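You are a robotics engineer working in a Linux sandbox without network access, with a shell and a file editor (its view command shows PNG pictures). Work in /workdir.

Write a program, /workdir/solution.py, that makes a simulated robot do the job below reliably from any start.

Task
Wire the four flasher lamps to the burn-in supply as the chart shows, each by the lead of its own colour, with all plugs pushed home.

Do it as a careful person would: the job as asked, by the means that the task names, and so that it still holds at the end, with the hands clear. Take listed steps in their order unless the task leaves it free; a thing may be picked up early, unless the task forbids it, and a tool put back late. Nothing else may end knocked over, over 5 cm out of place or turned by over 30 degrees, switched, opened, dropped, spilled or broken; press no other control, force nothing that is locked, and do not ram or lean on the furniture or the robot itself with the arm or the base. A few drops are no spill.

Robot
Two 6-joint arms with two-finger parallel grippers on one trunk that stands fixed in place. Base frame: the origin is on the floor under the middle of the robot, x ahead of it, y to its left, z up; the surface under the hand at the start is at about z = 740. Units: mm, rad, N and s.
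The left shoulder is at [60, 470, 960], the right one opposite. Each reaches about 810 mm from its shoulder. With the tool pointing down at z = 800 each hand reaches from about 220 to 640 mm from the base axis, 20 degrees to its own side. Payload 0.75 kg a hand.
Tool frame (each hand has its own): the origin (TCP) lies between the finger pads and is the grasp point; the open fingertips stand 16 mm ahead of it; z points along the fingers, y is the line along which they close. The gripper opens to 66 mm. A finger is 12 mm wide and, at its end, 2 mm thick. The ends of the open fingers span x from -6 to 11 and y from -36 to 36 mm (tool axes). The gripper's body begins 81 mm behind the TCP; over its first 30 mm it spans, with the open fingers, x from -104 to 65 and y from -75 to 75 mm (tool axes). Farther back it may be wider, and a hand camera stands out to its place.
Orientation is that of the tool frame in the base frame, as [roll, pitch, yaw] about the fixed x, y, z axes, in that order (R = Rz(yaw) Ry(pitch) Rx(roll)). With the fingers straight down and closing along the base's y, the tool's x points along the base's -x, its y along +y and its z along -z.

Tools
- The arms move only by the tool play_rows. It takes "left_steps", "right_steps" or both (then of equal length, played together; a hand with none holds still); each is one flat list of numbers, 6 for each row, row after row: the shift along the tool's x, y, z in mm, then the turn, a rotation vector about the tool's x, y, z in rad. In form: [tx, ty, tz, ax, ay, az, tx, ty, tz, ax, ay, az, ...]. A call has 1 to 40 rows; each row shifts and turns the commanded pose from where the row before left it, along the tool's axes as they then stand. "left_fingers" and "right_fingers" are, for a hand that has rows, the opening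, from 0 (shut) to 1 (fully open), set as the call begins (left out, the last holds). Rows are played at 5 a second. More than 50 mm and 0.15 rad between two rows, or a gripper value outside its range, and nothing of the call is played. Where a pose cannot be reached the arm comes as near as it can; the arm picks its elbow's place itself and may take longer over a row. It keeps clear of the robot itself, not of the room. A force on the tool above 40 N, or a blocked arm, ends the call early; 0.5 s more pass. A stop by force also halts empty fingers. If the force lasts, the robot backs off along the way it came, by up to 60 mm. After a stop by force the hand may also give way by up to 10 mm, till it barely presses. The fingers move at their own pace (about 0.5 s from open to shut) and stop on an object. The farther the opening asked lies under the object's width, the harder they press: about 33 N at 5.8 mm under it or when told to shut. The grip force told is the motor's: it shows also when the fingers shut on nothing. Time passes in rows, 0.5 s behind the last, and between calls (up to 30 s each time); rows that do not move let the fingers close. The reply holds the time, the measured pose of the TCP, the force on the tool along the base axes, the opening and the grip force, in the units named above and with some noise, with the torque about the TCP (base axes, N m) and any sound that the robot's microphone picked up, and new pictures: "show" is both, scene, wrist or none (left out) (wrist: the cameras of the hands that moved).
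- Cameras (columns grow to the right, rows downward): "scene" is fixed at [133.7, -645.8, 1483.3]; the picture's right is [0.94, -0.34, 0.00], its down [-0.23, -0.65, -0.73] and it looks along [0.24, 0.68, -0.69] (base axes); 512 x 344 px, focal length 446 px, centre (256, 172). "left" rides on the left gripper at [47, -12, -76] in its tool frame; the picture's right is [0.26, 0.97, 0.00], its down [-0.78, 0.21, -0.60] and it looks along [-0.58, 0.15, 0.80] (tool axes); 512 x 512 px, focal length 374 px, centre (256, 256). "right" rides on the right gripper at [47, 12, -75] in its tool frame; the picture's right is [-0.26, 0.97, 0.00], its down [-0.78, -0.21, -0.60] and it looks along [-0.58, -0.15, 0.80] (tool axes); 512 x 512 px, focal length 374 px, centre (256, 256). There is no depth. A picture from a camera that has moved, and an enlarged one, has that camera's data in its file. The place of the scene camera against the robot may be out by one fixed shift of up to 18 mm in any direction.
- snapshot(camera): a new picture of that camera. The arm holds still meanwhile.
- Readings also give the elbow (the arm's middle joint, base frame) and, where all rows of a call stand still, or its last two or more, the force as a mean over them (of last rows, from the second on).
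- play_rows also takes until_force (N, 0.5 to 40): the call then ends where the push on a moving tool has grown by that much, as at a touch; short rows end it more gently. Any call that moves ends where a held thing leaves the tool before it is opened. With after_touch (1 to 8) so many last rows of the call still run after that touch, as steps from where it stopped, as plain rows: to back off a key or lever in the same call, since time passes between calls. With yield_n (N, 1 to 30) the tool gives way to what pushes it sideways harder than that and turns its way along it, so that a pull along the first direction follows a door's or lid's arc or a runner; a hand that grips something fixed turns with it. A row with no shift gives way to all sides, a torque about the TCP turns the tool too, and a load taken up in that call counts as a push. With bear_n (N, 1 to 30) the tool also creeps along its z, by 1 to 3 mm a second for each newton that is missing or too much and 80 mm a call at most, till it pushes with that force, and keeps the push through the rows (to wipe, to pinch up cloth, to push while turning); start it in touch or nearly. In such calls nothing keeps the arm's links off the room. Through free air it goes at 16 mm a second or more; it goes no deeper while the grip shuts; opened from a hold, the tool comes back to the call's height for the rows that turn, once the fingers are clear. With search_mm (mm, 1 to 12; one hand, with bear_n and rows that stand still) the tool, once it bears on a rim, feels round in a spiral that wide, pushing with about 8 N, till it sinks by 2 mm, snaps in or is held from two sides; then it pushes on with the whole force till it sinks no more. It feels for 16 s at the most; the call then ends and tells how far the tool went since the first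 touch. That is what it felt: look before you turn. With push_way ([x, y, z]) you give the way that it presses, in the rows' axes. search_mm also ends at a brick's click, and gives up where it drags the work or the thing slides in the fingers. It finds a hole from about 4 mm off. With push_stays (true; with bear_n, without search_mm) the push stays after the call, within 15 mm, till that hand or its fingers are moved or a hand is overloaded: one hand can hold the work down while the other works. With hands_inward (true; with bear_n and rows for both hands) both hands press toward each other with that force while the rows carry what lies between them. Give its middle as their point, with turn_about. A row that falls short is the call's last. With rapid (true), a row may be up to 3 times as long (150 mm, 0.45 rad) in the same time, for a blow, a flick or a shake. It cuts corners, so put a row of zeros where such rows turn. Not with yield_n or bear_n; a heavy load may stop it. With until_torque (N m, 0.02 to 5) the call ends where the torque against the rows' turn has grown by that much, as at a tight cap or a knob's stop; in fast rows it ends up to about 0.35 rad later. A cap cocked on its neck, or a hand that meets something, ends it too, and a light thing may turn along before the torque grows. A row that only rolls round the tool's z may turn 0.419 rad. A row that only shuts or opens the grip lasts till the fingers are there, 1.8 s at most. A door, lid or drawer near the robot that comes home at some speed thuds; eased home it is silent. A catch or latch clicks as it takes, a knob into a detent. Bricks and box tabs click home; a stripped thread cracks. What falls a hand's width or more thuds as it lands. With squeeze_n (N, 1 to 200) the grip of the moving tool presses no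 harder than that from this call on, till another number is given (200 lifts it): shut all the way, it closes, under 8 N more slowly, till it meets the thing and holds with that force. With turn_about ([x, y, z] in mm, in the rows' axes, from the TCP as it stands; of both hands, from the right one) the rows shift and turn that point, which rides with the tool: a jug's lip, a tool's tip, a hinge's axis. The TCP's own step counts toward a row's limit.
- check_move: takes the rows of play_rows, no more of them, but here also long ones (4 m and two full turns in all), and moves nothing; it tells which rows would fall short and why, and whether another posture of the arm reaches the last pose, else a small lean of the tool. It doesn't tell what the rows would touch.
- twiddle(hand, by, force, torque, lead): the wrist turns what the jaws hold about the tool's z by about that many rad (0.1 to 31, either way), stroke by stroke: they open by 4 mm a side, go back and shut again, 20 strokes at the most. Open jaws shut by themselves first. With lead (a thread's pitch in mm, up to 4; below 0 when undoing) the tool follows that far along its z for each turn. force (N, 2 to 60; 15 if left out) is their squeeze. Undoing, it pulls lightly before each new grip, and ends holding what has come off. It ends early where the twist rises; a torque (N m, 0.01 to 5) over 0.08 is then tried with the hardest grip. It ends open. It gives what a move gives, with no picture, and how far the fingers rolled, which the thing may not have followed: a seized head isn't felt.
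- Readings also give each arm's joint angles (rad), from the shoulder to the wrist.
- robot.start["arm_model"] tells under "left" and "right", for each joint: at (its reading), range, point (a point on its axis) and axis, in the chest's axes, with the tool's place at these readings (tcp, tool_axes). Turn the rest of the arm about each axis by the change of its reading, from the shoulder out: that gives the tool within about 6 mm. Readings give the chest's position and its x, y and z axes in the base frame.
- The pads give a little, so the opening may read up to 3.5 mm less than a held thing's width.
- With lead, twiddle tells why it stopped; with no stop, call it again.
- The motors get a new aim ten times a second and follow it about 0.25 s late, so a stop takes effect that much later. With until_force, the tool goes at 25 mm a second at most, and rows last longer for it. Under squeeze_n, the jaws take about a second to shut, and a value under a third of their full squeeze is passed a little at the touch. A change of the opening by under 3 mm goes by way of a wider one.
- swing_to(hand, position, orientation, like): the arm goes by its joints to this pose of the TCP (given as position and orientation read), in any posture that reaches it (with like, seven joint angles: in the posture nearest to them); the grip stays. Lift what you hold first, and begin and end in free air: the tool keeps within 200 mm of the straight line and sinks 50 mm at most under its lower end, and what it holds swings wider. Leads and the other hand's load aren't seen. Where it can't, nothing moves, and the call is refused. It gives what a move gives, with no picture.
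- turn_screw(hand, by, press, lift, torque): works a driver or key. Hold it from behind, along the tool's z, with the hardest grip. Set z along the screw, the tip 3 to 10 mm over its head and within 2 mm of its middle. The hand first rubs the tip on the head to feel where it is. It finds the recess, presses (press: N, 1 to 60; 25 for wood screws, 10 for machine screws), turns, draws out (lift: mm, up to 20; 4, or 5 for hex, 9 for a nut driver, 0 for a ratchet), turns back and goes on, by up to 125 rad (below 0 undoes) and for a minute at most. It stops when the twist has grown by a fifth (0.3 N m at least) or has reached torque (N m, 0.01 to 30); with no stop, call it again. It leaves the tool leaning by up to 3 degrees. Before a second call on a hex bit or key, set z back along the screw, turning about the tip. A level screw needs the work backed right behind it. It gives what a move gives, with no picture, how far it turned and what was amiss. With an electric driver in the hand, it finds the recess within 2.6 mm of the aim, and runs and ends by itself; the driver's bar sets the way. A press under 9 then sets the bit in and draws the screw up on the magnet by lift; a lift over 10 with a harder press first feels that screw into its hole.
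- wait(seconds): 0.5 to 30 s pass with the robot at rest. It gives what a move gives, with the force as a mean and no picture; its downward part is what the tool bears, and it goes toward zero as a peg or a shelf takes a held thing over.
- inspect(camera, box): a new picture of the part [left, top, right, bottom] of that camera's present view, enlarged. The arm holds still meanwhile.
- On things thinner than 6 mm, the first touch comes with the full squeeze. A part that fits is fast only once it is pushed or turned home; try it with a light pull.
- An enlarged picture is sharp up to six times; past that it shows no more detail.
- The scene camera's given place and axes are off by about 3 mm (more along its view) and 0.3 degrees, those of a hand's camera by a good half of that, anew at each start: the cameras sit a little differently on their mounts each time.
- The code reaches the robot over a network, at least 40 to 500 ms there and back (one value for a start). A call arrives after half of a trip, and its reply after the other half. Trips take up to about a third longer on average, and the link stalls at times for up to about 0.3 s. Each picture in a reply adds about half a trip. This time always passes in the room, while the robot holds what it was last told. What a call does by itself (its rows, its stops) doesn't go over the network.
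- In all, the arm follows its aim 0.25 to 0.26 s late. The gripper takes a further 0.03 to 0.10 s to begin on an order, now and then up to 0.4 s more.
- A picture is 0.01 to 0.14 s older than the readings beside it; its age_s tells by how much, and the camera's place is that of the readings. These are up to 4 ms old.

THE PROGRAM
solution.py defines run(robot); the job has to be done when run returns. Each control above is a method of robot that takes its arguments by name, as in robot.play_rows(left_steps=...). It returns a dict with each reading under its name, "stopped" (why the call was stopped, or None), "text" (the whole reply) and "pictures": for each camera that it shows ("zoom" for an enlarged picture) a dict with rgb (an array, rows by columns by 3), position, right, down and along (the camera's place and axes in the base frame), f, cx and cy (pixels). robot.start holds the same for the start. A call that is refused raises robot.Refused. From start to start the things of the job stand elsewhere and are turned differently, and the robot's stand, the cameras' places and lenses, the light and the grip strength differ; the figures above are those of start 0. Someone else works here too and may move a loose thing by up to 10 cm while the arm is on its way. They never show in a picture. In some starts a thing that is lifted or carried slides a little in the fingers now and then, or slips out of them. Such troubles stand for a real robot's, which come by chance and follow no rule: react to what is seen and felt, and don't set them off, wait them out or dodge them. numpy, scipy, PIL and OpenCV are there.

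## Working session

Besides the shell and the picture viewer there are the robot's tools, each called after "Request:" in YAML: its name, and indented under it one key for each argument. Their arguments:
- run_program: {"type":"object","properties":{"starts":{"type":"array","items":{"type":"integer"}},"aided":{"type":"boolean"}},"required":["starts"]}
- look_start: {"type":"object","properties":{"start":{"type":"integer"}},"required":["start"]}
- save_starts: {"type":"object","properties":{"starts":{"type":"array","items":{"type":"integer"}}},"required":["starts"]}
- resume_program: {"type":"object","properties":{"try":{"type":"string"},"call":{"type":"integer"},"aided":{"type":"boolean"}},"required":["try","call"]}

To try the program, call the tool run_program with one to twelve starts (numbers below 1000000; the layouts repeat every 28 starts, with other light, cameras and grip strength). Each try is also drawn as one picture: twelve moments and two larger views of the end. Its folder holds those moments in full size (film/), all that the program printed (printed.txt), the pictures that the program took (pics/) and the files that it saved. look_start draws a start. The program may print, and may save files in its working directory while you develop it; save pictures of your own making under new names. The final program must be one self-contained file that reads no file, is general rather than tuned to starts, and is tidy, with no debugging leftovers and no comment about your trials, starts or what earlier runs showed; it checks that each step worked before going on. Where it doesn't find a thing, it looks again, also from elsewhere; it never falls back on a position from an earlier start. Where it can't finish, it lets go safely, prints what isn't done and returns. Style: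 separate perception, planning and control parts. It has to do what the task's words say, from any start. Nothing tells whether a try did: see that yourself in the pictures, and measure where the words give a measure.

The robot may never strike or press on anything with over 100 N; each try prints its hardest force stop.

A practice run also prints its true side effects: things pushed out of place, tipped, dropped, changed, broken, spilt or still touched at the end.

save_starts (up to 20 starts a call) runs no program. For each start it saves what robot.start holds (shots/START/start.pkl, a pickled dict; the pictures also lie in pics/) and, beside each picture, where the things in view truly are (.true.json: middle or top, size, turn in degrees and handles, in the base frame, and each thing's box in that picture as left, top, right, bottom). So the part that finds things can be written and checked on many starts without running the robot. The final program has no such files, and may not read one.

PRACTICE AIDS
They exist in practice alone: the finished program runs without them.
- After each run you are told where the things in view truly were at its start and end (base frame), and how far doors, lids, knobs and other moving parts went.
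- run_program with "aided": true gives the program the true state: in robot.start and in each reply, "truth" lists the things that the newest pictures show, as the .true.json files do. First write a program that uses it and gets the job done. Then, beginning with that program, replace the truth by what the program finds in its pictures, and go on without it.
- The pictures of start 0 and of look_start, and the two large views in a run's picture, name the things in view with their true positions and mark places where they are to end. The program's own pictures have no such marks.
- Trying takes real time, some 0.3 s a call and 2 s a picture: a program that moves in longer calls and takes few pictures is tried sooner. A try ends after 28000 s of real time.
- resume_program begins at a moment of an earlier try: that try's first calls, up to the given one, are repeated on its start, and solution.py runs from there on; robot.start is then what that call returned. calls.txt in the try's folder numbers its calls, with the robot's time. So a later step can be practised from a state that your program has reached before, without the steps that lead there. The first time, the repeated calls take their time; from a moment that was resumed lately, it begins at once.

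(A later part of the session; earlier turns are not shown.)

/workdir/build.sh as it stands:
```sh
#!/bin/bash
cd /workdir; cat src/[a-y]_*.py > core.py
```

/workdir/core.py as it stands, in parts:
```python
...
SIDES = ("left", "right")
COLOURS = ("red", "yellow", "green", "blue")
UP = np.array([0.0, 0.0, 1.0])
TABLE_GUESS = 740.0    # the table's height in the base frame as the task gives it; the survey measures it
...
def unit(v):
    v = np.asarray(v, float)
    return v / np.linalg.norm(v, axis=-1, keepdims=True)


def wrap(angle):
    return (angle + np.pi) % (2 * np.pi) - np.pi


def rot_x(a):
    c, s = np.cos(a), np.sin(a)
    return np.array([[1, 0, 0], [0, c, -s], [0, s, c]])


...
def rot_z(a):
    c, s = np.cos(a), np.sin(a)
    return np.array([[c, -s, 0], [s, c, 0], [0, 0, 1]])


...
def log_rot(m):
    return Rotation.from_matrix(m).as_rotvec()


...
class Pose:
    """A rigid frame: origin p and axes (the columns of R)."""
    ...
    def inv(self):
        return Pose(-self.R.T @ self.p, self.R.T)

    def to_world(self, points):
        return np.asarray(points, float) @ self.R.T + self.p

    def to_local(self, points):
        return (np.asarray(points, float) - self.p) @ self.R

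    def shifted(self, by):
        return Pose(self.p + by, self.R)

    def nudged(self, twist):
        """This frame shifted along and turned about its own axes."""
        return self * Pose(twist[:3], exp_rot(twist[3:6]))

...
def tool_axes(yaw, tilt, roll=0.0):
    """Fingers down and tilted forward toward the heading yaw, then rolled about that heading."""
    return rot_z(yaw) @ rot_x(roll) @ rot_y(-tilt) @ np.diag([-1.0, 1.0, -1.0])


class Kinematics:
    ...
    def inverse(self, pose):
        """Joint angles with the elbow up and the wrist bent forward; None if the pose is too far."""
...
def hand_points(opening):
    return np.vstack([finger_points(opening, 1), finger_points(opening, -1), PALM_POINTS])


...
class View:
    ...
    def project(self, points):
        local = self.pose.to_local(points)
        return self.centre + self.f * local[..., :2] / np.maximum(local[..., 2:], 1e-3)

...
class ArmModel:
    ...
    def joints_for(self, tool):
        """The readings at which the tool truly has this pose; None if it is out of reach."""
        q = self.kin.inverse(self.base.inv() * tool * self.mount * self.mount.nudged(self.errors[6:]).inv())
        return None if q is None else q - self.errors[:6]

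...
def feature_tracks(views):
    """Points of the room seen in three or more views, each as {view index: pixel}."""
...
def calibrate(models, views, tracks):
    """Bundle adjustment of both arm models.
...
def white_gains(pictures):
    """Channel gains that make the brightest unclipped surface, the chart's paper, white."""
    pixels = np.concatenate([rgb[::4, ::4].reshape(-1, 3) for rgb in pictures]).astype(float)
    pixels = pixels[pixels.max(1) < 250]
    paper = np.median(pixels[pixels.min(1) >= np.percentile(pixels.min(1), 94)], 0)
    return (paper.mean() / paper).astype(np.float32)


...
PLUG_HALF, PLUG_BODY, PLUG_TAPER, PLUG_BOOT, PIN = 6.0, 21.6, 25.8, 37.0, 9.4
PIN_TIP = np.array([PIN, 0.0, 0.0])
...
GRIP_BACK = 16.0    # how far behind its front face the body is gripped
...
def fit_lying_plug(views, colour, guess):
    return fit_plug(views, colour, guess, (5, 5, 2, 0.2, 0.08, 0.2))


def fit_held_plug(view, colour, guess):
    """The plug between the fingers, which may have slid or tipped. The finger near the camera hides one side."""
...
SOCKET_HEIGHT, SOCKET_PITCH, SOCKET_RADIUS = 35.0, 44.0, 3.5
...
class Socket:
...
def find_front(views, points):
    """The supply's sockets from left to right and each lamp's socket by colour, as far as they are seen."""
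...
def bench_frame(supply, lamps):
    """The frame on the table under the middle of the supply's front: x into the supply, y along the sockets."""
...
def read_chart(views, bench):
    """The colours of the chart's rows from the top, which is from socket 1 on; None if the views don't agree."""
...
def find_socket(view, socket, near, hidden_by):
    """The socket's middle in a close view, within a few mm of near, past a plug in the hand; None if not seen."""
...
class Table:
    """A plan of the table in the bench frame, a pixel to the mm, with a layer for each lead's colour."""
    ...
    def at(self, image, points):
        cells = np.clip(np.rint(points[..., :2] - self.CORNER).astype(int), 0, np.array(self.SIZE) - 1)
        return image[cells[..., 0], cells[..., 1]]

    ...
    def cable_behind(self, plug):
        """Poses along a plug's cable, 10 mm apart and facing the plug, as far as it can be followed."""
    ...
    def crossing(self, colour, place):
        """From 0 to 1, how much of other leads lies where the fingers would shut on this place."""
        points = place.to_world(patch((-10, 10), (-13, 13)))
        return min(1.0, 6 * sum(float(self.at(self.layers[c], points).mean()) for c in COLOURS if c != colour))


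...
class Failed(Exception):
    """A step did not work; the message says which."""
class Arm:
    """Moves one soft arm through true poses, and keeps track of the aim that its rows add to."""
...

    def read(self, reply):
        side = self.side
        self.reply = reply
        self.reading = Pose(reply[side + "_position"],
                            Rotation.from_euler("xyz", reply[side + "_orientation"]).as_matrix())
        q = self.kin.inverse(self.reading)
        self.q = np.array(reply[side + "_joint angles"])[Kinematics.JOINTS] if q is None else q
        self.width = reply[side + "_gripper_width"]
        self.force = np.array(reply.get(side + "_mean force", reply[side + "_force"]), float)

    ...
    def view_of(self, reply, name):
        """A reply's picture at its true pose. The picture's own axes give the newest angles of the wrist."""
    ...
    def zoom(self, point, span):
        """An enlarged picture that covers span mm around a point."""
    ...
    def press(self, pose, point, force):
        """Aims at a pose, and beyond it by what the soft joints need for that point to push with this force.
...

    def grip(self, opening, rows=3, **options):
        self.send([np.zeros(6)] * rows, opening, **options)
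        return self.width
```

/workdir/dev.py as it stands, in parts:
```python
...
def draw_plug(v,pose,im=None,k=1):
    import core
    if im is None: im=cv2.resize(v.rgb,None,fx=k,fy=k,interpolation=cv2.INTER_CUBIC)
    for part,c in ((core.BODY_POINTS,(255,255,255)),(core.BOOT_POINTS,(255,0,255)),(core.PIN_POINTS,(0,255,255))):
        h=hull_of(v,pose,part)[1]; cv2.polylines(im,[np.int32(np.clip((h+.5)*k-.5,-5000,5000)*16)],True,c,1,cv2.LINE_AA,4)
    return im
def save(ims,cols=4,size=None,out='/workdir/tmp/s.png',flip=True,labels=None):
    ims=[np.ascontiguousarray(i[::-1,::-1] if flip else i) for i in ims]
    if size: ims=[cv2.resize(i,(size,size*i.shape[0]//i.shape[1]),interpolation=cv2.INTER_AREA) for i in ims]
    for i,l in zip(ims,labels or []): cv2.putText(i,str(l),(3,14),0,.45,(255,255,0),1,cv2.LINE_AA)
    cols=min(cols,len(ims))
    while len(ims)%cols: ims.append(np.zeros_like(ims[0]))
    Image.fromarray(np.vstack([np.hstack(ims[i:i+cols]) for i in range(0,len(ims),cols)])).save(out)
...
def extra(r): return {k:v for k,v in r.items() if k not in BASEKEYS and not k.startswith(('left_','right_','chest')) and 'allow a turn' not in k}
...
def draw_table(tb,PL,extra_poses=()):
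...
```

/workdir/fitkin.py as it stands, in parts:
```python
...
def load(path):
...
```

```bash
cd /workdir && cat > src/k_plan.py <<'E'
# ======================================================================================
# Planning
# ======================================================================================

GRIP_DEPTH = 12.5    # how far ahead of the TCP a plug's axis lies between the fingers
CARRY_HEIGHT = 62.0
HAND_LIFT = 115.0    # raised by this, an empty hand passes over supply and lamps
LEAD_SPAN = 290.0    # how far a plug may be taken from its lead's other plug


def mirrored(side, x, y, z, yaw, tilt):
    """A pose of the left hand, or its mirror image for the right one."""
    sign = 1 if side == "left" else -1
    return Pose([x, sign * y, z], tool_axes(sign * yaw, tilt))


def viewpoints(model, side, target, distances, count, taken):
    """Tool poses in the base frame that look at a target, from postures unlike each other and those taken."""
    sign, options, taken = (1 if side == "left" else -1), [], list(taken)
    for yaw, tilt, roll, distance in itertools.product(np.linspace(-1.1, 1.1, 9), (-0.1, 0.15, 0.4, 0.65),
                                                       np.linspace(-0.5, 0.5, 5), distances):
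        axes = tool_axes(yaw, tilt, roll)
        pose = Pose(target - axes @ model.mount.to_world([0, 0, distance]), axes)
        x, y, z = pose.to_world(hand_points(66)).T
        if (np.all(z > TABLE_GUESS + np.where(x > 420, 150, 90)) and pose.p[0] > 220 and sign * pose.p[1] > -30
                and model.margin(pose) > 0.12):
            options.append((model.joints_for(pose), pose))
    for _ in range(min(count, len(options))):
        q, pose = max(options, key=lambda option: min(
            np.linalg.norm((option[0] - other) * [2, 1.5, 1.5, 1, 1.5, 0.6]) for other in taken))
        taken.append(q)
        yield pose


@dataclass
class Hold:
    """A way to take a lead: by the plug's body, or by its cable."""
    side: str
    tool: Pose
    on_body: bool
    name: tuple
    cost: float


@dataclass
class Move:
    """Take a plug by this hold and bring it to this pose: into a socket, or onto the table."""
    plug: Plug
    hold: Hold
    goal: Pose
    socket: Socket
    cost: float


def tool_on(place, tilt, lean, depth):
    """The tool pose with the fingers on both sides of a place's x axis."""
    axes = tool_axes(place.yaw, tilt, lean)
    return Pose(place.p - depth * axes[:, 2], axes)


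class Planner:
    """Chooses the next move in the bench frame, from what the arms can reach and what lies in the way."""

    def __init__(self, models, sockets):
        self.models, self.sockets = models, sockets
        self.failures = Counter()

    def obstacles(self, but=None):
        """Boxes, as their low and high corners, round the supply, the lamps and the plugs that are in."""
        boxes = [((0, -96, 0), (160, 96, 85))]
        for socket in self.sockets:
            x, y, z = socket.point
            if socket.kind == "lamp":
                boxes += [((x, y - 30, 0), (x + 60, y + 30, 59)), ((x + 6, y - 24, 59), (x + 54, y + 24, 108))]
            if socket.filled and socket is not but:
                boxes.append(((x - PLUG_BOOT, y - 7, z - 7), (x, y + 7, z + 7)))
        return np.array(boxes, float)

    def clearance(self, tool, opening, but=None):
        points, boxes = tool.to_world(hand_points(opening))[:, None], self.obstacles(but)
        return np.linalg.norm(np.maximum(np.maximum(boxes[:, 0] - points, points - boxes[:, 1]), 0), axis=2).min()

    def strain(self, side, tools):
        """The cost of these poses for an arm: small well within its reach, endless beyond it."""
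        margin = min(self.models[side].margin(tool) for tool in tools)
        return np.inf if margin < 0.01 else max(0.0, 0.2 - margin) * 4

    def table_cost(self, side, tool, opening):
        """The cost of coming down to the table in this pose."""
        cost = self.strain(side, [tool, tool.shifted(HAND_LIFT * UP)])
        if cost < np.inf:
            clearance = min(self.clearance(tool.shifted(height * UP), opening) for height in (0, 15, 30, 50, 75))
            cost += np.inf if clearance < 2 else max(0.0, 8 - clearance) * 0.2
        return cost

    def body_holds(self, plug, table, tilts, sides=SIDES):
        place = plug.pose * Pose([-GRIP_BACK, 0, 0])
        for side, tilt, lean in itertools.product(sides, tilts, (0, -0.22, 0.22)):
            tool, name = tool_on(place, tilt, lean, GRIP_DEPTH), (plug.colour, "body", side)
            cost = (self.table_cost(side, tool, 24) + abs(tilt - 0.35) + 4 * abs(lean)
                    + 8 * table.crossing(plug.colour, place) + 2 * self.failures[name])
            if cost < np.inf:
                yield Hold(side, tool, True, name, cost)

    def cable_holds(self, plug, table):
        places = [plug.pose * Pose([-32, 0, 0])] + list(table.cable_behind(plug))[1::2]
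        for k, place in enumerate(places):
            for side, tilt, lean in itertools.product(SIDES, (0, 0.3, -0.3), (0, -0.25, 0.25, -0.5, 0.5)):
                tool, name = tool_on(place, tilt, lean, 14 if k else 13), (plug.colour, k, side)
                cost = (self.table_cost(side, tool, 16) + 2 + 0.4 * k + 2 * abs(tilt) + 2 * abs(lean)
                        + 8 * table.crossing(plug.colour, place) + 2 * self.failures[name])
                if cost < np.inf:
                    yield Hold(side, tool, False, name, cost)

    def way_in(self, side, held, socket):
        """The best roll for a plug held like this to go into a socket, with its cost."""
        best = (0.0, np.inf)
        for roll in np.linspace(-0.6, 0.6, 13):
            tools = [Pose(socket.point + offset, rot_x(roll)) * held.inv()
                     for offset in ((3, 0, 0), (-25, 0, 0), (-80, 0, CARRY_HEIGHT - SOCKET_HEIGHT))]
            cost = self.strain(side, tools) + 3 * roll ** 2
            if cost < best[1]:
                clearance = self.clearance(tools[0].shifted([-3, 0, 0]), 18, socket)
                cost += np.inf if clearance < 2 else max(0.0, 5 - clearance) * 0.2
                best = min(best, (roll, cost), key=lambda option: option[1])
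        return best

    def turn_cost(self, side, first, second):
        """Grows with the hand's turn between two poses, which would curl the lead if it went the long way round."""
        start, end = (self.models[side].joints_for(tool) for tool in (first, second))
        yaws = np.unwrap([self.models[side].tool(start + (end - start) * k / 4).yaw for k in range(5)])
        return 0.2 * abs(yaws[-1] - yaws[0]) + 4 * (abs(yaws[-1] - yaws[0]) > np.pi)

    def direct(self, plug, socket, table, sides=SIDES):
        """The best move that puts a plug into a socket with one hand; None if there is none."""
        best = None
        for hold in sorted(self.body_holds(plug, table, (0.35, 0.5, 0.65), sides), key=lambda hold: hold.cost):
            if best and best.cost < hold.cost:
                break
            held = held_by(hold.tool, plug.pose)
            roll, cost = self.way_in(hold.side, held, socket)
            if cost < np.inf:
                goal = Pose(socket.point, rot_x(roll))
                cost += hold.cost + self.turn_cost(hold.side, hold.tool, goal * held.inv())
                if not best or cost < best.cost:
                    best = Move(plug, hold, goal, socket, cost)
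        return best

    def spots(self, plug, socket, table, anchor):
        """Free places on the table for a plug on its way to a socket, with their costs, the cheapest first."""
        x, y, yaw = (axis.ravel() for axis in np.meshgrid(np.arange(-200, -69, 13.0), np.arange(-300, 301, 15.0),
                                                          np.linspace(-1.75, 1.75, 11)))
        points, along = np.stack([x, y, np.full_like(x, PLUG_HALF)], 1), np.stack([np.cos(yaw), np.sin(yaw), 0 * x], 1)
        room = np.min([table.at(table.room, points + s * along) for s in (6, -8, -22, -36)], 0)
        cost = (0.5 * (np.abs(wrap(yaw - plug.pose.yaw)) + np.abs(yaw) - abs(plug.pose.yaw)) + 0.2 * np.abs(yaw)
                + 0.002 * (np.linalg.norm(points - plug.pose.p, axis=1) + np.linalg.norm(points - socket.point, axis=1)
                           - np.linalg.norm(plug.pose.p - socket.point))
                + 0.1 * np.maximum(0, 28 - room))
        fit = (room > 14) & (np.linalg.norm(points - 40 * along - anchor, axis=1) < LEAD_SPAN)
        return [(Pose(points[k], rot_z(yaw[k])), cost[k]) for k in np.flatnonzero(fit)[np.argsort(cost[fit])]]

    def by_way_of_table(self, plug, socket, table, anchor, bound):
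        """The best move, if cheaper than bound, that lays a plug where a hand can take it on to its socket."""
        holds = sorted([*self.body_holds(plug, table, (0.35, 0.6, 0.1, -0.2)), *self.cable_holds(plug, table)],
                       key=lambda hold: hold.cost)
        holds = list({hold.name: hold for hold in reversed(holds)}.values())[::-1][:6]
        lying = Pose([0, 0, PLUG_HALF])
        usual = tool_on(lying * Pose([-GRIP_BACK, 0, 0]), 0.35, 0, GRIP_DEPTH).inv() * lying
        last_leg = {side: self.way_in(side, usual, socket)[1] for side in SIDES}
        best = None
        for spot, spot_cost in self.spots(plug, socket, table, anchor) if holds else []:
            if REGRIP_COST + spot_cost + min(hold.cost for hold in holds) + min(last_leg.values()) >= bound:
                break
            onward = min(last_leg[side] + self.strain(side, [(spot * usual.inv()).shifted(HAND_LIFT * UP)])
                         for side in SIDES)
            for hold in holds:
                cost = REGRIP_COST + spot_cost + onward + hold.cost
                if cost < bound:
                    tool = spot * level(plug.pose).inv() * hold.tool
                    cost += self.table_cost(hold.side, tool, 24)
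                    if cost < bound and (cost := cost + self.turn_cost(hold.side, hold.tool, tool)) < bound:
                        best, bound = Move(plug, hold, spot, None, cost), cost
        return best

    def best_move(self, plug, socket, table, anchor):
        direct = self.direct(plug, socket, table)
        if direct and direct.cost < REGRIP_COST:
            return direct
        return self.by_way_of_table(plug, socket, table, anchor, direct.cost if direct else np.inf) or direct

    def next_move(self, plugs, table):
        """The cheapest move that brings the job on; a lead that has been begun comes first."""
        moves = []
        for colour in COLOURS:
            loose = [plug for plug in plugs if plug.colour == colour]
            sockets = [socket for socket in self.sockets if socket.colour == colour]
            for plug, socket in itertools.product(loose, [socket for socket in sockets if not socket.filled]):
                other = next(other for other in sockets if other is not socket)
                mate = next((mate for mate in loose if mate is not plug), None)
                anchor = other.point - [PLUG_BOOT, 0, 0] if other.filled else (mate or plug).pose.p
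                move = self.best_move(plug, socket, table, anchor)
                if move and not other.filled:
                    move.cost += 5 + 3 * (socket.kind == "lamp") + 2 * crosses_itself(plug, mate, socket, other)
                moves += [move] if move else []
        return min(moves, key=lambda move: move.cost, default=None)


REGRIP_COST = 1.6


def level(pose):
    return Pose(pose.p, rot_z(pose.yaw))


def held_by(tool, plug):
    """A plug's pose in the frame of the tool that shuts on it: the fingers centre it and turn its sides to theirs."""
    seen = tool.inv() * plug
    along = unit(seen.R[:, 0] * [1, 0, 1])
    return Pose(seen.p * [1, 0, 1], np.array([along, [0, 1, 0], np.cross(along, [0, 1, 0])]).T)


def crosses_itself(plug, mate, socket, other):
    """Whether a lead would end in a curl with this plug in this socket and its mate in the other."""
    if mate is None:
        return False
    on_left = np.cross(plug.pose.R[:, 0] + mate.pose.R[:, 0], plug.pose.p - mate.pose.p)[2] > 0
    return on_left != (socket.point[1] > other.point[1])


E
cat > src/n_skills.py <<'E'
# ======================================================================================
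# Control: the steps of the job
# ======================================================================================

def survey(arms):
    """Calibrates both arms on pictures of the bench, finds the sockets and reads the chart.

    From then on the arms move in the bench frame. Returns the sockets.
    """
    models = {side: arm.model for side, arm in arms.items()}
    views, supply = [], []
    for arm in arms.values():
        arm.withdraw()
    for attempt in range(5):
        for side, arm in arms.items():
            sign = 1 if side == "left" else -1
            if supply:
                sights = [(np.mean(supply, 0) + [10, sign * 200, 20], (200, 260, 320), 2),
                          (np.mean(supply, 0) + [20, 0, 30], (190, 250, 310), 3)]
            else:
                sights = [([580, sign * 60 * attempt, TABLE_GUESS + 70], (340, 400, 460), 5)]
            for target, distances, count in sights:
                taken = [arm.lookout] + [view.q for view in views if view.side == side]
                for pose in viewpoints(arm.model, side, target, distances, count, taken):
                    arm.move(pose, step=42.0, rest=2, show="wrist")
                    views.append(arm.view_of(arm.reply, side))
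            arm.withdraw()
            arm.gains[:] = white_gains([view.rgb for view in views if view.side == side])
        for view in views:
            view.layers.clear()
        points, fits = calibrate(models, views, feature_tracks(views))
        views_used = [view for view, count in zip(views, fits) if count >= 20]
        supply, lamps = find_front(views_used, points)
        log('survey', len(points), fits.astype(int), len(supply), list(lamps))
        if len(lamps) == 4 and min(sum(view.side == side for view in views_used) for side in SIDES) >= 7:
            bench = bench_frame(supply, lamps)
            order = read_chart(views_used, bench)
            if order:
                for model in models.values():
                    model.base = bench.inv()
                return [Socket(kind, colour, bench.to_local(point)) for colour, supply_point in zip(order, supply)
                        for kind, point in (("supply", supply_point), ("lamp", lamps[colour]))]
    raise Failed("the supply, the four lamps and the chart were not all found")


def pick_up(arm, plug, hold):
    """Takes a lead by a hold, aimed anew from close by, and lifts it. Returns the plug's pose in the tool frame."""
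    opening = 24 if hold.on_body else 16
    arm.move(hold.tool.shifted(HAND_LIFT * UP), hold.tool.shifted(48 * UP), opening=40, rest=2)
    view = arm.zoom(plug.pose.to_world([-15, 0, 0]), 80)
    pose, share = fit_lying_plug([view], plug.colour, plug.pose)
    log('hover', share, plug.pose.to_local(pose.p), pose.p[2], log_rot(plug.pose.R.T @ pose.R) * 57.3)
    keep('hover', view, pose)
    if share < 0.45:
        if hold.on_body:
            raise Failed(f"the {plug.colour} plug is no longer where it was seen")
        pose = plug.pose
    tool = level(pose) * level(plug.pose).inv() * hold.tool
    arm.move(tool.shifted(18 * UP), opening=opening, step=15.0)
    arm.move(tool.shifted(9 * UP))
    arm.move(tool, step=5.0)
    miss = tool.to_local(arm.pose.p)
    width = arm.grip(0)
    log('grip', miss, width)
    if not (9 < width < 12.6 if hold.on_body else 1 < width < 9):
        raise Failed(f"the fingers shut to {width:.1f} mm, which is not the {plug.colour} lead")
    held = held_by(arm.pose, pose) if hold.on_body else arm.pose.inv() * level(pose)
    arm.move(arm.pose.shifted((CARRY_HEIGHT - PLUG_HALF) * UP), step=14.0)
    check_hold(arm, width)
    return held


def check_hold(arm, width):
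    if arm.width < 0.7 * width:
        raise Failed(f"the lead slipped out of the {arm.side} hand")


def lay_down(arm, spot, held):
    """Brings what the hand holds to a pose on the table, and lets go there."""
    width, tool = arm.width, spot * held.inv()
    arm.move(tool.shifted((CARRY_HEIGHT - PLUG_HALF) * UP), step=22.0)
    check_hold(arm, width)
    arm.move(tool.shifted(14 * UP), step=15.0)
    arm.move(tool.shifted(1.5 * UP), step=6.0)
    arm.grip(24)
    arm.move(tool.shifted(30 * UP), tool.shifted(HAND_LIFT * UP))


class Insertion:
    """Guides a plug in the hand into its socket, by the hand's camera and then by feel."""

    VIEW_GAP = 15.0    # from this far before the socket, its rim shows beyond the plug

    def __init__(self, arm, socket, held, planner):
        self.arm, self.socket, self.held, self.planner = arm, socket, held, planner
        self.hole, self.roll = socket.point.copy(), 0.0

    @property
    def tip(self):
        """Where the pin's tip is, from the middle of the socket's mouth."""
        return (self.arm.pose * self.held).to_world(PIN_TIP) - self.hole

    def tool_at(self, depth, y=0.0, z=0.0):
        return Pose(self.hole + [depth - PIN, y, z], rot_x(self.roll)) * self.held.inv()

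    def choose_roll(self):
        self.roll, cost = self.planner.way_in(self.arm.side, self.held, self.socket)
        if cost == np.inf:
            raise Failed(f"the plug lies so in the hand that it can't go into {self.socket}")

    def sight(self):
        """Comes up to the socket and measures both it and the plug in one picture. False if they need a new look."""
        arm = self.arm
        _, y, z = rot_x(self.roll)[:, 1] * (-3 if arm.side == "left" else 3)
        arm.move(self.tool_at(-38, y, z + 5), self.tool_at(-self.VIEW_GAP, y, z), step=15.0, rest=2)
        check_hold(arm, 2 * PLUG_HALF)
        view = arm.zoom((arm.pose * self.held).to_world([-3, 0, 0]), 62)
        pose, share = fit_held_plug(view, self.socket.colour, arm.pose * self.held)
        hole = find_socket(view, self.socket, self.hole, pose)
        change = (arm.pose * self.held).inv() * pose
        log('sight', round(share, 2), change.p, log_rot(change.R) * 57.3, 'hole', None if hole is None else hole - self.socket.point, 'roll', round(self.roll, 2))
        keep('sight', view, pose, hole)
        if share < 0.4:
            raise Failed(f"the {self.socket.colour} plug does not show between the fingers")
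        self.held = arm.pose.inv() * pose
        if np.linalg.norm(change.to_world(PIN_TIP) - PIN_TIP) > 5.5:
            self.choose_roll()
            return False
        if hole is not None:
            self.hole = hole
        return True

    def push(self, force, depth, aside=(0, 0)):
        tool = self.tool_at(depth, *aside)
        self.arm.press(tool, (tool * self.held).to_world(PIN_TIP), [force, 0, 0])
        log('   push', force, self.tip, self.arm.force, self.arm.reply.get("heard"))
        return "snap" in str(self.arm.reply.get("heard"))

    def enter(self, aside):
        """Leads the pin in and pushes, harder step by step. True once it has snapped home."""
        for depth in (-9, -5, -2):
            self.arm.move(self.tool_at(depth, *aside))
        log('   before', self.tip)
        snapped = self.push(2, 2.5, aside)
        for force in (6, 10, 13, 17, 21):
            depth, *here = self.tip
            if snapped or (force > 13 and depth < 2.5):
                break
            snapped = self.push(force, depth + 1.5, here if depth > 2.5 else aside)
        return snapped

    def holds(self):
        """Pushes a last time, and tries the plug with a light pull."""
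        depth, *here = self.tip
        self.push(13, depth + 0.5, here)
        depth, *here = self.tip
        self.push(-5, depth, here)
        held = self.tip[0] > depth - 1.5
        self.push(0, depth, here)
        return held

    def run(self):
        arm = self.arm
        self.choose_roll()
        arm.move(self.tool_at(-70, 0, CARRY_HEIGHT - SOCKET_HEIGHT), step=22.0)
        for aside in ((0, 0), (0, 0), (0, 0), (0, 1.3), (0, -1.3), (1.3, 0), (-1.3, 0)):
            if not self.sight():
                continue
            if self.enter(aside) and self.holds():
                self.socket.filled, self.socket.roll = True, self.roll
                arm.grip(19)
                arm.move(arm.pose.nudged([0, 0, -22, 0, 0, 0]), step=8.0)
                arm.move(arm.pose.shifted([-30, 0, 70]))
                return
            depth, *here = self.tip
            if depth < 2.5:
                self.hole[0] += np.clip(depth, -2, 2)
            self.push(-3, -6, here)
        raise Failed(f"the plug would not go into {self.socket}")


E
python3 - <<'E'
s=open('/workdir/src/m_arm.py').read()
s=s.replace('''
    def read(self, reply):''','''        self.lookout = self.kin.inverse(mirrored(side, 325, 290, 1065, -1.68, -0.3))

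    def read(self, reply):''')
s=s.replace('''    def grip(self''','''    def withdraw(self):
        """Opens the hand and takes it to its lookout, high over its own half of the table."""
        self.move(self.model.tool(self.lookout), step=42.0, opening=self.FULL_OPENING, rest=2)

    def grip(self''')
open('/workdir/src/m_arm.py','w').write(s)
E
cat > src/y_job.py <<'E'
class Job:
    """Looks at the table, makes the next move, and looks again, until all plugs are home."""

    def __init__(self, robot):
        self.arms = {side: Arm(robot, side) for side in SIDES}
        self.sockets, self.planner = [], None

    def look(self):
        table = Table([arm.look() for arm in self.arms.values()], self.sockets)
        wanted = Counter(socket.colour for socket in self.sockets if not socket.filled)
        return table, [plug for colour, count in wanted.items() for plug in table.plugs(colour, count)]

    def make(self, move):
        arm = self.arms[move.hold.side]
        try:
            held = pick_up(arm, move.plug, move.hold)
            if move.socket:
                Insertion(arm, move.socket, held, self.planner).run()
            else:
                lay_down(arm, move.goal, held)
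        except Failed as trouble:
            print(f"Trying again, as {trouble}.")
            self.planner.failures[move.hold.name] += 1
            self.let_go(arm)
        arm.withdraw()

    def let_go(self, arm):
        """Lays down what the hand still holds, away from the sockets, and raises the hand."""
        if arm.pose.p[2] > 30 and 1 < arm.width < 14:
            arm.move(arm.pose.shifted([min(0, -95 - arm.pose.p[0]), 0, 0]), step=15.0)
            arm.move(arm.pose.shifted((26 - arm.pose.p[2]) * UP), step=10.0)
        arm.grip(max(arm.width, 22))
        arm.move(arm.pose.shifted(max(0, HAND_LIFT - arm.pose.p[2]) * UP), step=20.0)

    def run(self):
        self.sockets = survey(self.arms)
        self.planner = Planner({side: arm.model for side, arm in self.arms.items()}, self.sockets)
        checkpoint(self)
        self.wire()

    def wire(self):
        for _ in range(30):
            table, plugs = self.look()
            move = self.planner.next_move(plugs, table)
            note_table(self, table, plugs, move)
            if move is None:
                break
            self.make(move)


E
cat > hooks.py <<'E'
"""dev-only hooks, injected into core"""
import sys,pickle,time; sys.path.insert(0,'/workdir')
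import core,dev
from dev import *
np.set_printoptions(precision=1)
LOG=open('log.txt','a'); N=[0]; CALLS=[0]; T0=time.time()
def log(*a): print(*[round(x,2) if isinstance(x,float) else x for x in a],file=LOG,flush=True)
def keep(name,view,pose=None,hole=None):
    N[0]+=1; im=view.rgb.copy()
    if pose is not None: im=draw_plug(view,pose,im)
    if hole is not None:
        t=np.linspace(0,6.3,30); cv2.polylines(im,[np.int32(view.project(hole+np.stack([0*t,4.6*np.cos(t),4.6*np.sin(t)],1)))],True,(255,128,0))
    Image.fromarray(im[::-1,::-1]).save(f'k{N[0]:03d}_{name}.jpg',quality=88)
    view.layers.clear(); pickle.dump((view,pose,hole),open(f'k{N[0]:03d}_{name}.pkl','wb'))
def checkpoint(job):
    st={s:{k:v for k,v in a.__dict__.items() if k not in('robot','reply')} for s,a in job.arms.items()}
    rest={k:v for k,v in job.__dict__.items() if k!='arms'}
    pickle.dump((st,rest,job.arms['left'].robot.start),open(f'ck_{CALLS[0]}.pkl','wb'))
def note_table(job,table,plugs,move):
    N[0]+=1; im=draw_table(table,plugs,[move.goal] if move else [])
    Image.fromarray(im).save(f'k{N[0]:03d}_table.jpg',quality=85)
    for v in table.views: v.layers.clear()
    pickle.dump((table.views,job.sockets,job.planner),open(f'k{N[0]:03d}_table.pkl','wb')); checkpoint(job)
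    log(f'== k{N[0]} call {CALLS[0]} t {time.time()-T0:.0f}',' '.join(f'{p.colour[0]}({p.pose.p[0]:.0f},{p.pose.p[1]:.0f},{p.pose.yaw*57.3:.0f}|{p.share:.2f})' for p in plugs))
    if move: log('MOVE',move.plug.colour,move.plug.pose.p,move.hold.name,round(move.hold.cost,1),'->',move.socket.kind if move.socket else (move.goal.p,round(move.goal.yaw*57.3)),'cost',round(move.cost,1))
def hprint(*a): log('PRINT',*a); print(*a)
for f in (log,keep,checkpoint,note_table): setattr(core,f.__name__,f)
core.print=hprint
class Counting:
    def __init__(s,r,start=None): s._r=r; s.start=start or r.start; s.Refused=r.Refused
    def __getattr__(s,k):
        f=getattr(s._r,k)
        def g(**kw):
            r=f(**kw); CALLS[0]+=1
            e={k:v for k,v in extra(r).items() if k not in('stops so far',) and v!='snap'}
            if e: log('   !!',CALLS[0],e)
            return r
        return g
def resume(robot,path):
    st,rest,start=pickle.load(open(path,'rb')); CALLS[0]=int(path.split('_')[-1][:-4])
    job=core.Job(Counting(robot,start))
    for s in st: job.arms[s].__dict__.update(st[s])
    job.__dict__.update(rest); job.planner.models={s:a.model for s,a in job.arms.items()}
    return job
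E
cat > solution.py <<'E'
import sys; sys.path.insert(0,'/workdir')
import hooks,core
def run(robot):
    core.Job(hooks.Counting(robot)).run()
E
./build.sh; cat > t_p.py <<'E'
from dev import *
import glob,core
np.set_printoptions(precision=1)
for path in sorted(glob.glob('runs/017*')):
  M,V,P,T=pickle.load(open(path+'/cal.pkl','rb'))
  su,la=find_front(V,P); B=bench_frame(su,la)
  for v in V: v.pose=B.inv()*v.pose
  for m in M.values(): m.base=B.inv()
  S=[Socket(k,c,B.to_local(p)) for c,sp in zip(('yellow','red','blue','green'),su) for k,p in (('supply',sp),('lamp',la[c]))]
  tb=Table([V[i] for i in (2,7,8,11,16,17)],[]); PL=[p for c in COLOURS for p in tb.plugs(c,2)]
  pl=Planner(M,S); t=time.time(); m=pl.next_move(PL,tb)
  print(path,round(time.time()-t,1),m.plug.colour,m.plug.pose.p,m.hold.name,m.socket,m.goal.p,round(m.cost,1))
  usual=tool_on(Pose([-GRIP_BACK,0,0]),.35,0,GRIP_DEPTH).inv()
  print('   ',[[np.round(pl.way_in(s,usual,k),1).tolist() for s in SIDES] for k in sorted(S,key=lambda k:-k.point[1])])
for m in M.values(): m.base=Pose()
t=time.time()
for p in viewpoints(M['left'],'left',np.array([580,0,810]),(340,400,460),5,[M['left'].kin.inverse(mirrored('left', 325, 290, 1065, -1.68, -0.3))]): print(p.p,M['left'].joints_for(p))
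print(time.time()-t)
E
python3 t_p.py
```

```text
runs/017_start1 3.8 yellow [-82.6  67.8   3.7] ('yellow', 'body', 'left') the yellow lead's socket on the supply [-0. 66. 35.] 5.5
    [[[0.0, 0.0], [0.0, inf]], [[0.0, 0.0], [0.0, inf]], [[-0.2, 0.2], [0.4, 0.6]], [[-0.4, 0.7], [0.2, 0.1]], [[-0.5, 1.4], [0.0, 0.0]], [[0.0, inf], [0.0, 0.0]], [[0.0, inf], [0.0, 0.0]], [[0.0, inf], [-0.1, 0.0]]]
runs/017_start12 3.6 yellow [-118.7   -1.     3.6] ('yellow', 'body', 'left') the yellow lead's socket on the supply [ 0. 66. 35.] 5.4
    [[[0.1, 0.0], [0.0, inf]], [[0.0, 0.0], [0.0, inf]], [[0.0, 0.0], [0.5, 1.3]], [[-0.2, 0.1], [0.3, 0.6]], [[-0.3, 0.6], [0.2, 0.1]], [[-0.5, 1.3], [0.0, 0.0]], [[0.0, inf], [0.0, 0.0]], [[0.0, inf], [-0.1, 0.0]]]
runs/017_start18 5.9 blue [-204.2   28.8    3.9] ('blue', 'body', 'left') the blue lead's socket on the supply [  0.  -22.   35.1] 5.4
    [[[0.2, 0.1], [0.0, inf]], [[0.1, 0.0], [0.0, inf]], [[0.0, 0.0], [0.0, inf]], [[0.0, 0.0], [0.0, inf]], [[0.0, 0.0], [0.6, 1.7]], [[-0.2, 0.1], [0.4, 0.8]], [[-0.5, 1.3], [0.0, 0.0]], [[0.0, inf], [0.0, 0.0]]]
runs/017_start2 3.5 blue [-149.5  133.     6. ] ('blue', 'body', 'left') the blue lead's socket on the supply [  0. -22.  35.] 5.5
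    [[[0.2, 0.1], [0.0, inf]], [[0.0, 0.0], [0.0, inf]], [[0.0, 0.0], [0.6, 1.8]], [[0.0, 0.0], [0.4, 0.9]], [[0.0, 0.0], [0.3, 0.3]], [[-0.2, 0.1], [0.1, 0.0]], [[-0.5, 1.4], [0.0, 0.0]], [[0.0, inf], [0.0, 0.0]]]
runs/017_start21 2.9 green [-166.7 -159.     4.4] ('green', 'body', 'right') the green lead's socket on the supply [  0. -66.  35.] 5.5
    [[[0.0, 0.0], [0.0, inf]], [[0.0, 0.0], [0.6, 1.6]], [[-0.1, 0.0], [0.2, 0.1]], [[-0.3, 0.3], [0.0, 0.0]], [[-0.4, 0.8], [0.0, 0.0]], [[-0.6, 1.7], [0.0, 0.0]], [[0.0, inf], [0.0, 0.0]], [[0.0, inf], [-0.2, 0.1]]]
runs/017_start22 4.1 green [-163.7 -174.8    5.6] ('green', 'body', 'right') the green lead's socket on the supply [  0.  -65.9  35. ] 5.4
    [[[0.0, 0.0], [0.0, inf]], [[0.0, 0.0], [0.6, 1.7]], [[0.0, 0.0], [0.2, 0.2]], [[-0.2, 0.2], [0.0, 0.0]], [[-0.4, 0.7], [0.0, 0.0]], [[-0.5, 1.5], [0.0, 0.0]], [[0.0, inf], [0.0, 0.0]], [[0.0, inf], [-0.1, 0.0]]]
runs/017_start23 2.3 blue [-175.    12.9    3.9] ('blue', 'body', 'right') the blue lead's socket on the supply [ -0.  -22.   35.1] 5.3
    [[[0.0, 0.0], [0.0, inf]], [[0.0, 0.0], [0.5, 1.4]], [[-0.4, 0.7], [0.2, 0.1]], [[-0.5, 1.5], [0.0, 0.0]], [[0.0, inf], [0.0, 0.0]], [[0.0, inf], [0.0, 0.0]], [[0.0, inf], [0.0, 0.0]], [[0.0, inf], [-0.2, 0.1]]]
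runs/017_start5 3.5 green [-51.9  32.6   3.2] ('green', 'body', 'right') the green lead's socket on the supply [ -0.  -66.4  34.9] 5.7
    [[[0.2, 0.1], [0.0, inf]], [[0.1, 0.0], [0.0, inf]], [[0.0, 0.0], [0.6, 1.8]], [[0.0, 0.0], [0.4, 0.9]], [[0.0, 0.0], [0.3, 0.3]], [[-0.2, 0.1], [0.1, 0.0]], [[-0.5, 1.3], [0.0, 0.0]], [[0.0, inf], [0.0, 0.0]]]
[229.4  -0.  926.9] [ 1.4  0.3  1.8 -1.   0.7  2.3]
[320.8 237.9 923.3] [ 0.5 -0.2  2.4  0.9  0.4 -1. ]
[ 436.    -8.6 1013.6] [0.8 0.6 0.9 0.2 1.1 1.3]
[314.1 217.3 946.4] [ 1.  -0.2  2.3 -0.7  0.6  0.3]
[506.8 201.7 937.4] [ 0.3  0.6  1.2  0.7  1.4 -0.8]
0.11577773094177246
```

```bash
cd /workdir; ls; wc -l src/*.py; cat build.sh; cat hooks.py; cat solution.py
```

```text
__pycache__
build.sh
core.py
dev.py
devlib.py
fitkin.py
fitkin2.py
hooks.py
kin.py
pics
runs
sfm.py
sheet.py
shots
solution.py
src
start0
t_cal2.py
t_calib.py
t_f.py
t_g.py
t_k.py
t_m.py
t_p.py
t_rect.py
t_s.py
t_shape.py
t_shape2.py
t_t.py
tmp
tools_sheet.py
tools_truth.py
  180 src/a_base.py
  213 src/b_calib.py
   19 src/c_colour.py
  139 src/d_plug.py
  147 src/e_fixture.py
   96 src/f_table.py
  229 src/k_plan.py
  156 src/m_arm.py
  181 src/n_skills.py
   50 src/y_job.py
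 1410 total
#!/bin/bash
cd /workdir; cat src/[a-y]_*.py > core.py
"""dev-only hooks, injected into core"""
import sys,pickle,time; sys.path.insert(0,'/workdir')
import core,dev
from dev import *
np.set_printoptions(precision=1)
LOG=open('log.txt','a'); N=[0]; CALLS=[0]; T0=time.time()
def log(*a): print(*[round(x,2) if isinstance(x,float) else x for x in a],file=LOG,flush=True)
def keep(name,view,pose=None,hole=None):
    N[0]+=1; im=view.rgb.copy()
    if pose is not None: im=draw_plug(view,pose,im)
    if hole is not None:
        t=np.linspace(0,6.3,30); cv2.polylines(im,[np.int32(view.project(hole+np.stack([0*t,4.6*np.cos(t),4.6*np.sin(t)],1)))],True,(255,128,0))
    Image.fromarray(im[::-1,::-1]).save(f'k{N[0]:03d}_{name}.jpg',quality=88)
    view.layers.clear(); pickle.dump((view,pose,hole),open(f'k{N[0]:03d}_{name}.pkl','wb'))
def checkpoint(job):
    st={s:{k:v for k,v in a.__dict__.items() if k not in('robot','reply')} for s,a in job.arms.items()}
    rest={k:v for k,v in job.__dict__.items() if k!='arms'}
    pickle.dump((st,rest,job.arms['left'].robot.start),open(f'ck_{CALLS[0]}.pkl','wb'))
def note_table(job,table,plugs,move):
    N[0]+=1; im=draw_table(table,plugs,[move.goal] if move else [])
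    Image.fromarray(im).save(f'k{N[0]:03d}_table.jpg',quality=85)
    for v in table.views: v.layers.clear()
    pickle.dump((table.views,job.sockets,job.planner),open(f'k{N[0]:03d}_table.pkl','wb')); checkpoint(job)
    log(f'== k{N[0]} call {CALLS[0]} t {time.time()-T0:.0f}',' '.join(f'{p.colour[0]}({p.pose.p[0]:.0f},{p.pose.p[1]:.0f},{p.pose.yaw*57.3:.0f}|{p.share:.2f})' for p in plugs))
    if move: log('MOVE',move.plug.colour,move.plug.pose.p,move.hold.name,round(move.hold.cost,1),'->',move.socket.kind if move.socket else (move.goal.p,round(move.goal.yaw*57.3)),'cost',round(move.cost,1))
def hprint(*a): log('PRINT',*a); print(*a)
for f in (log,keep,checkpoint,note_table): setattr(core,f.__name__,f)
core.print=hprint
class Counting:
    def __init__(s,r,start=None): s._r=r; s.start=start or r.start; s.Refused=r.Refused
    def __getattr__(s,k):
        f=getattr(s._r,k)
        def g(**kw):
            r=f(**kw); CALLS[0]+=1
            e={k:v for k,v in extra(r).items() if k not in('stops so far',) and v!='snap'}
            if e: log('   !!',CALLS[0],e)
            return r
        return g
def resume(robot,path):
    st,rest,start=pickle.load(open(path,'rb')); CALLS[0]=int(path.split('_')[-1][:-4])
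    job=core.Job(Counting(robot,start))
    for s in st: job.arms[s].__dict__.update(st[s])
    job.__dict__.update(rest); job.planner.models={s:a.model for s,a in job.arms.items()}
    return job
import sys; sys.path.insert(0,'/workdir')
import hooks,core
def run(robot):
    core.Job(hooks.Counting(robot)).run()
```

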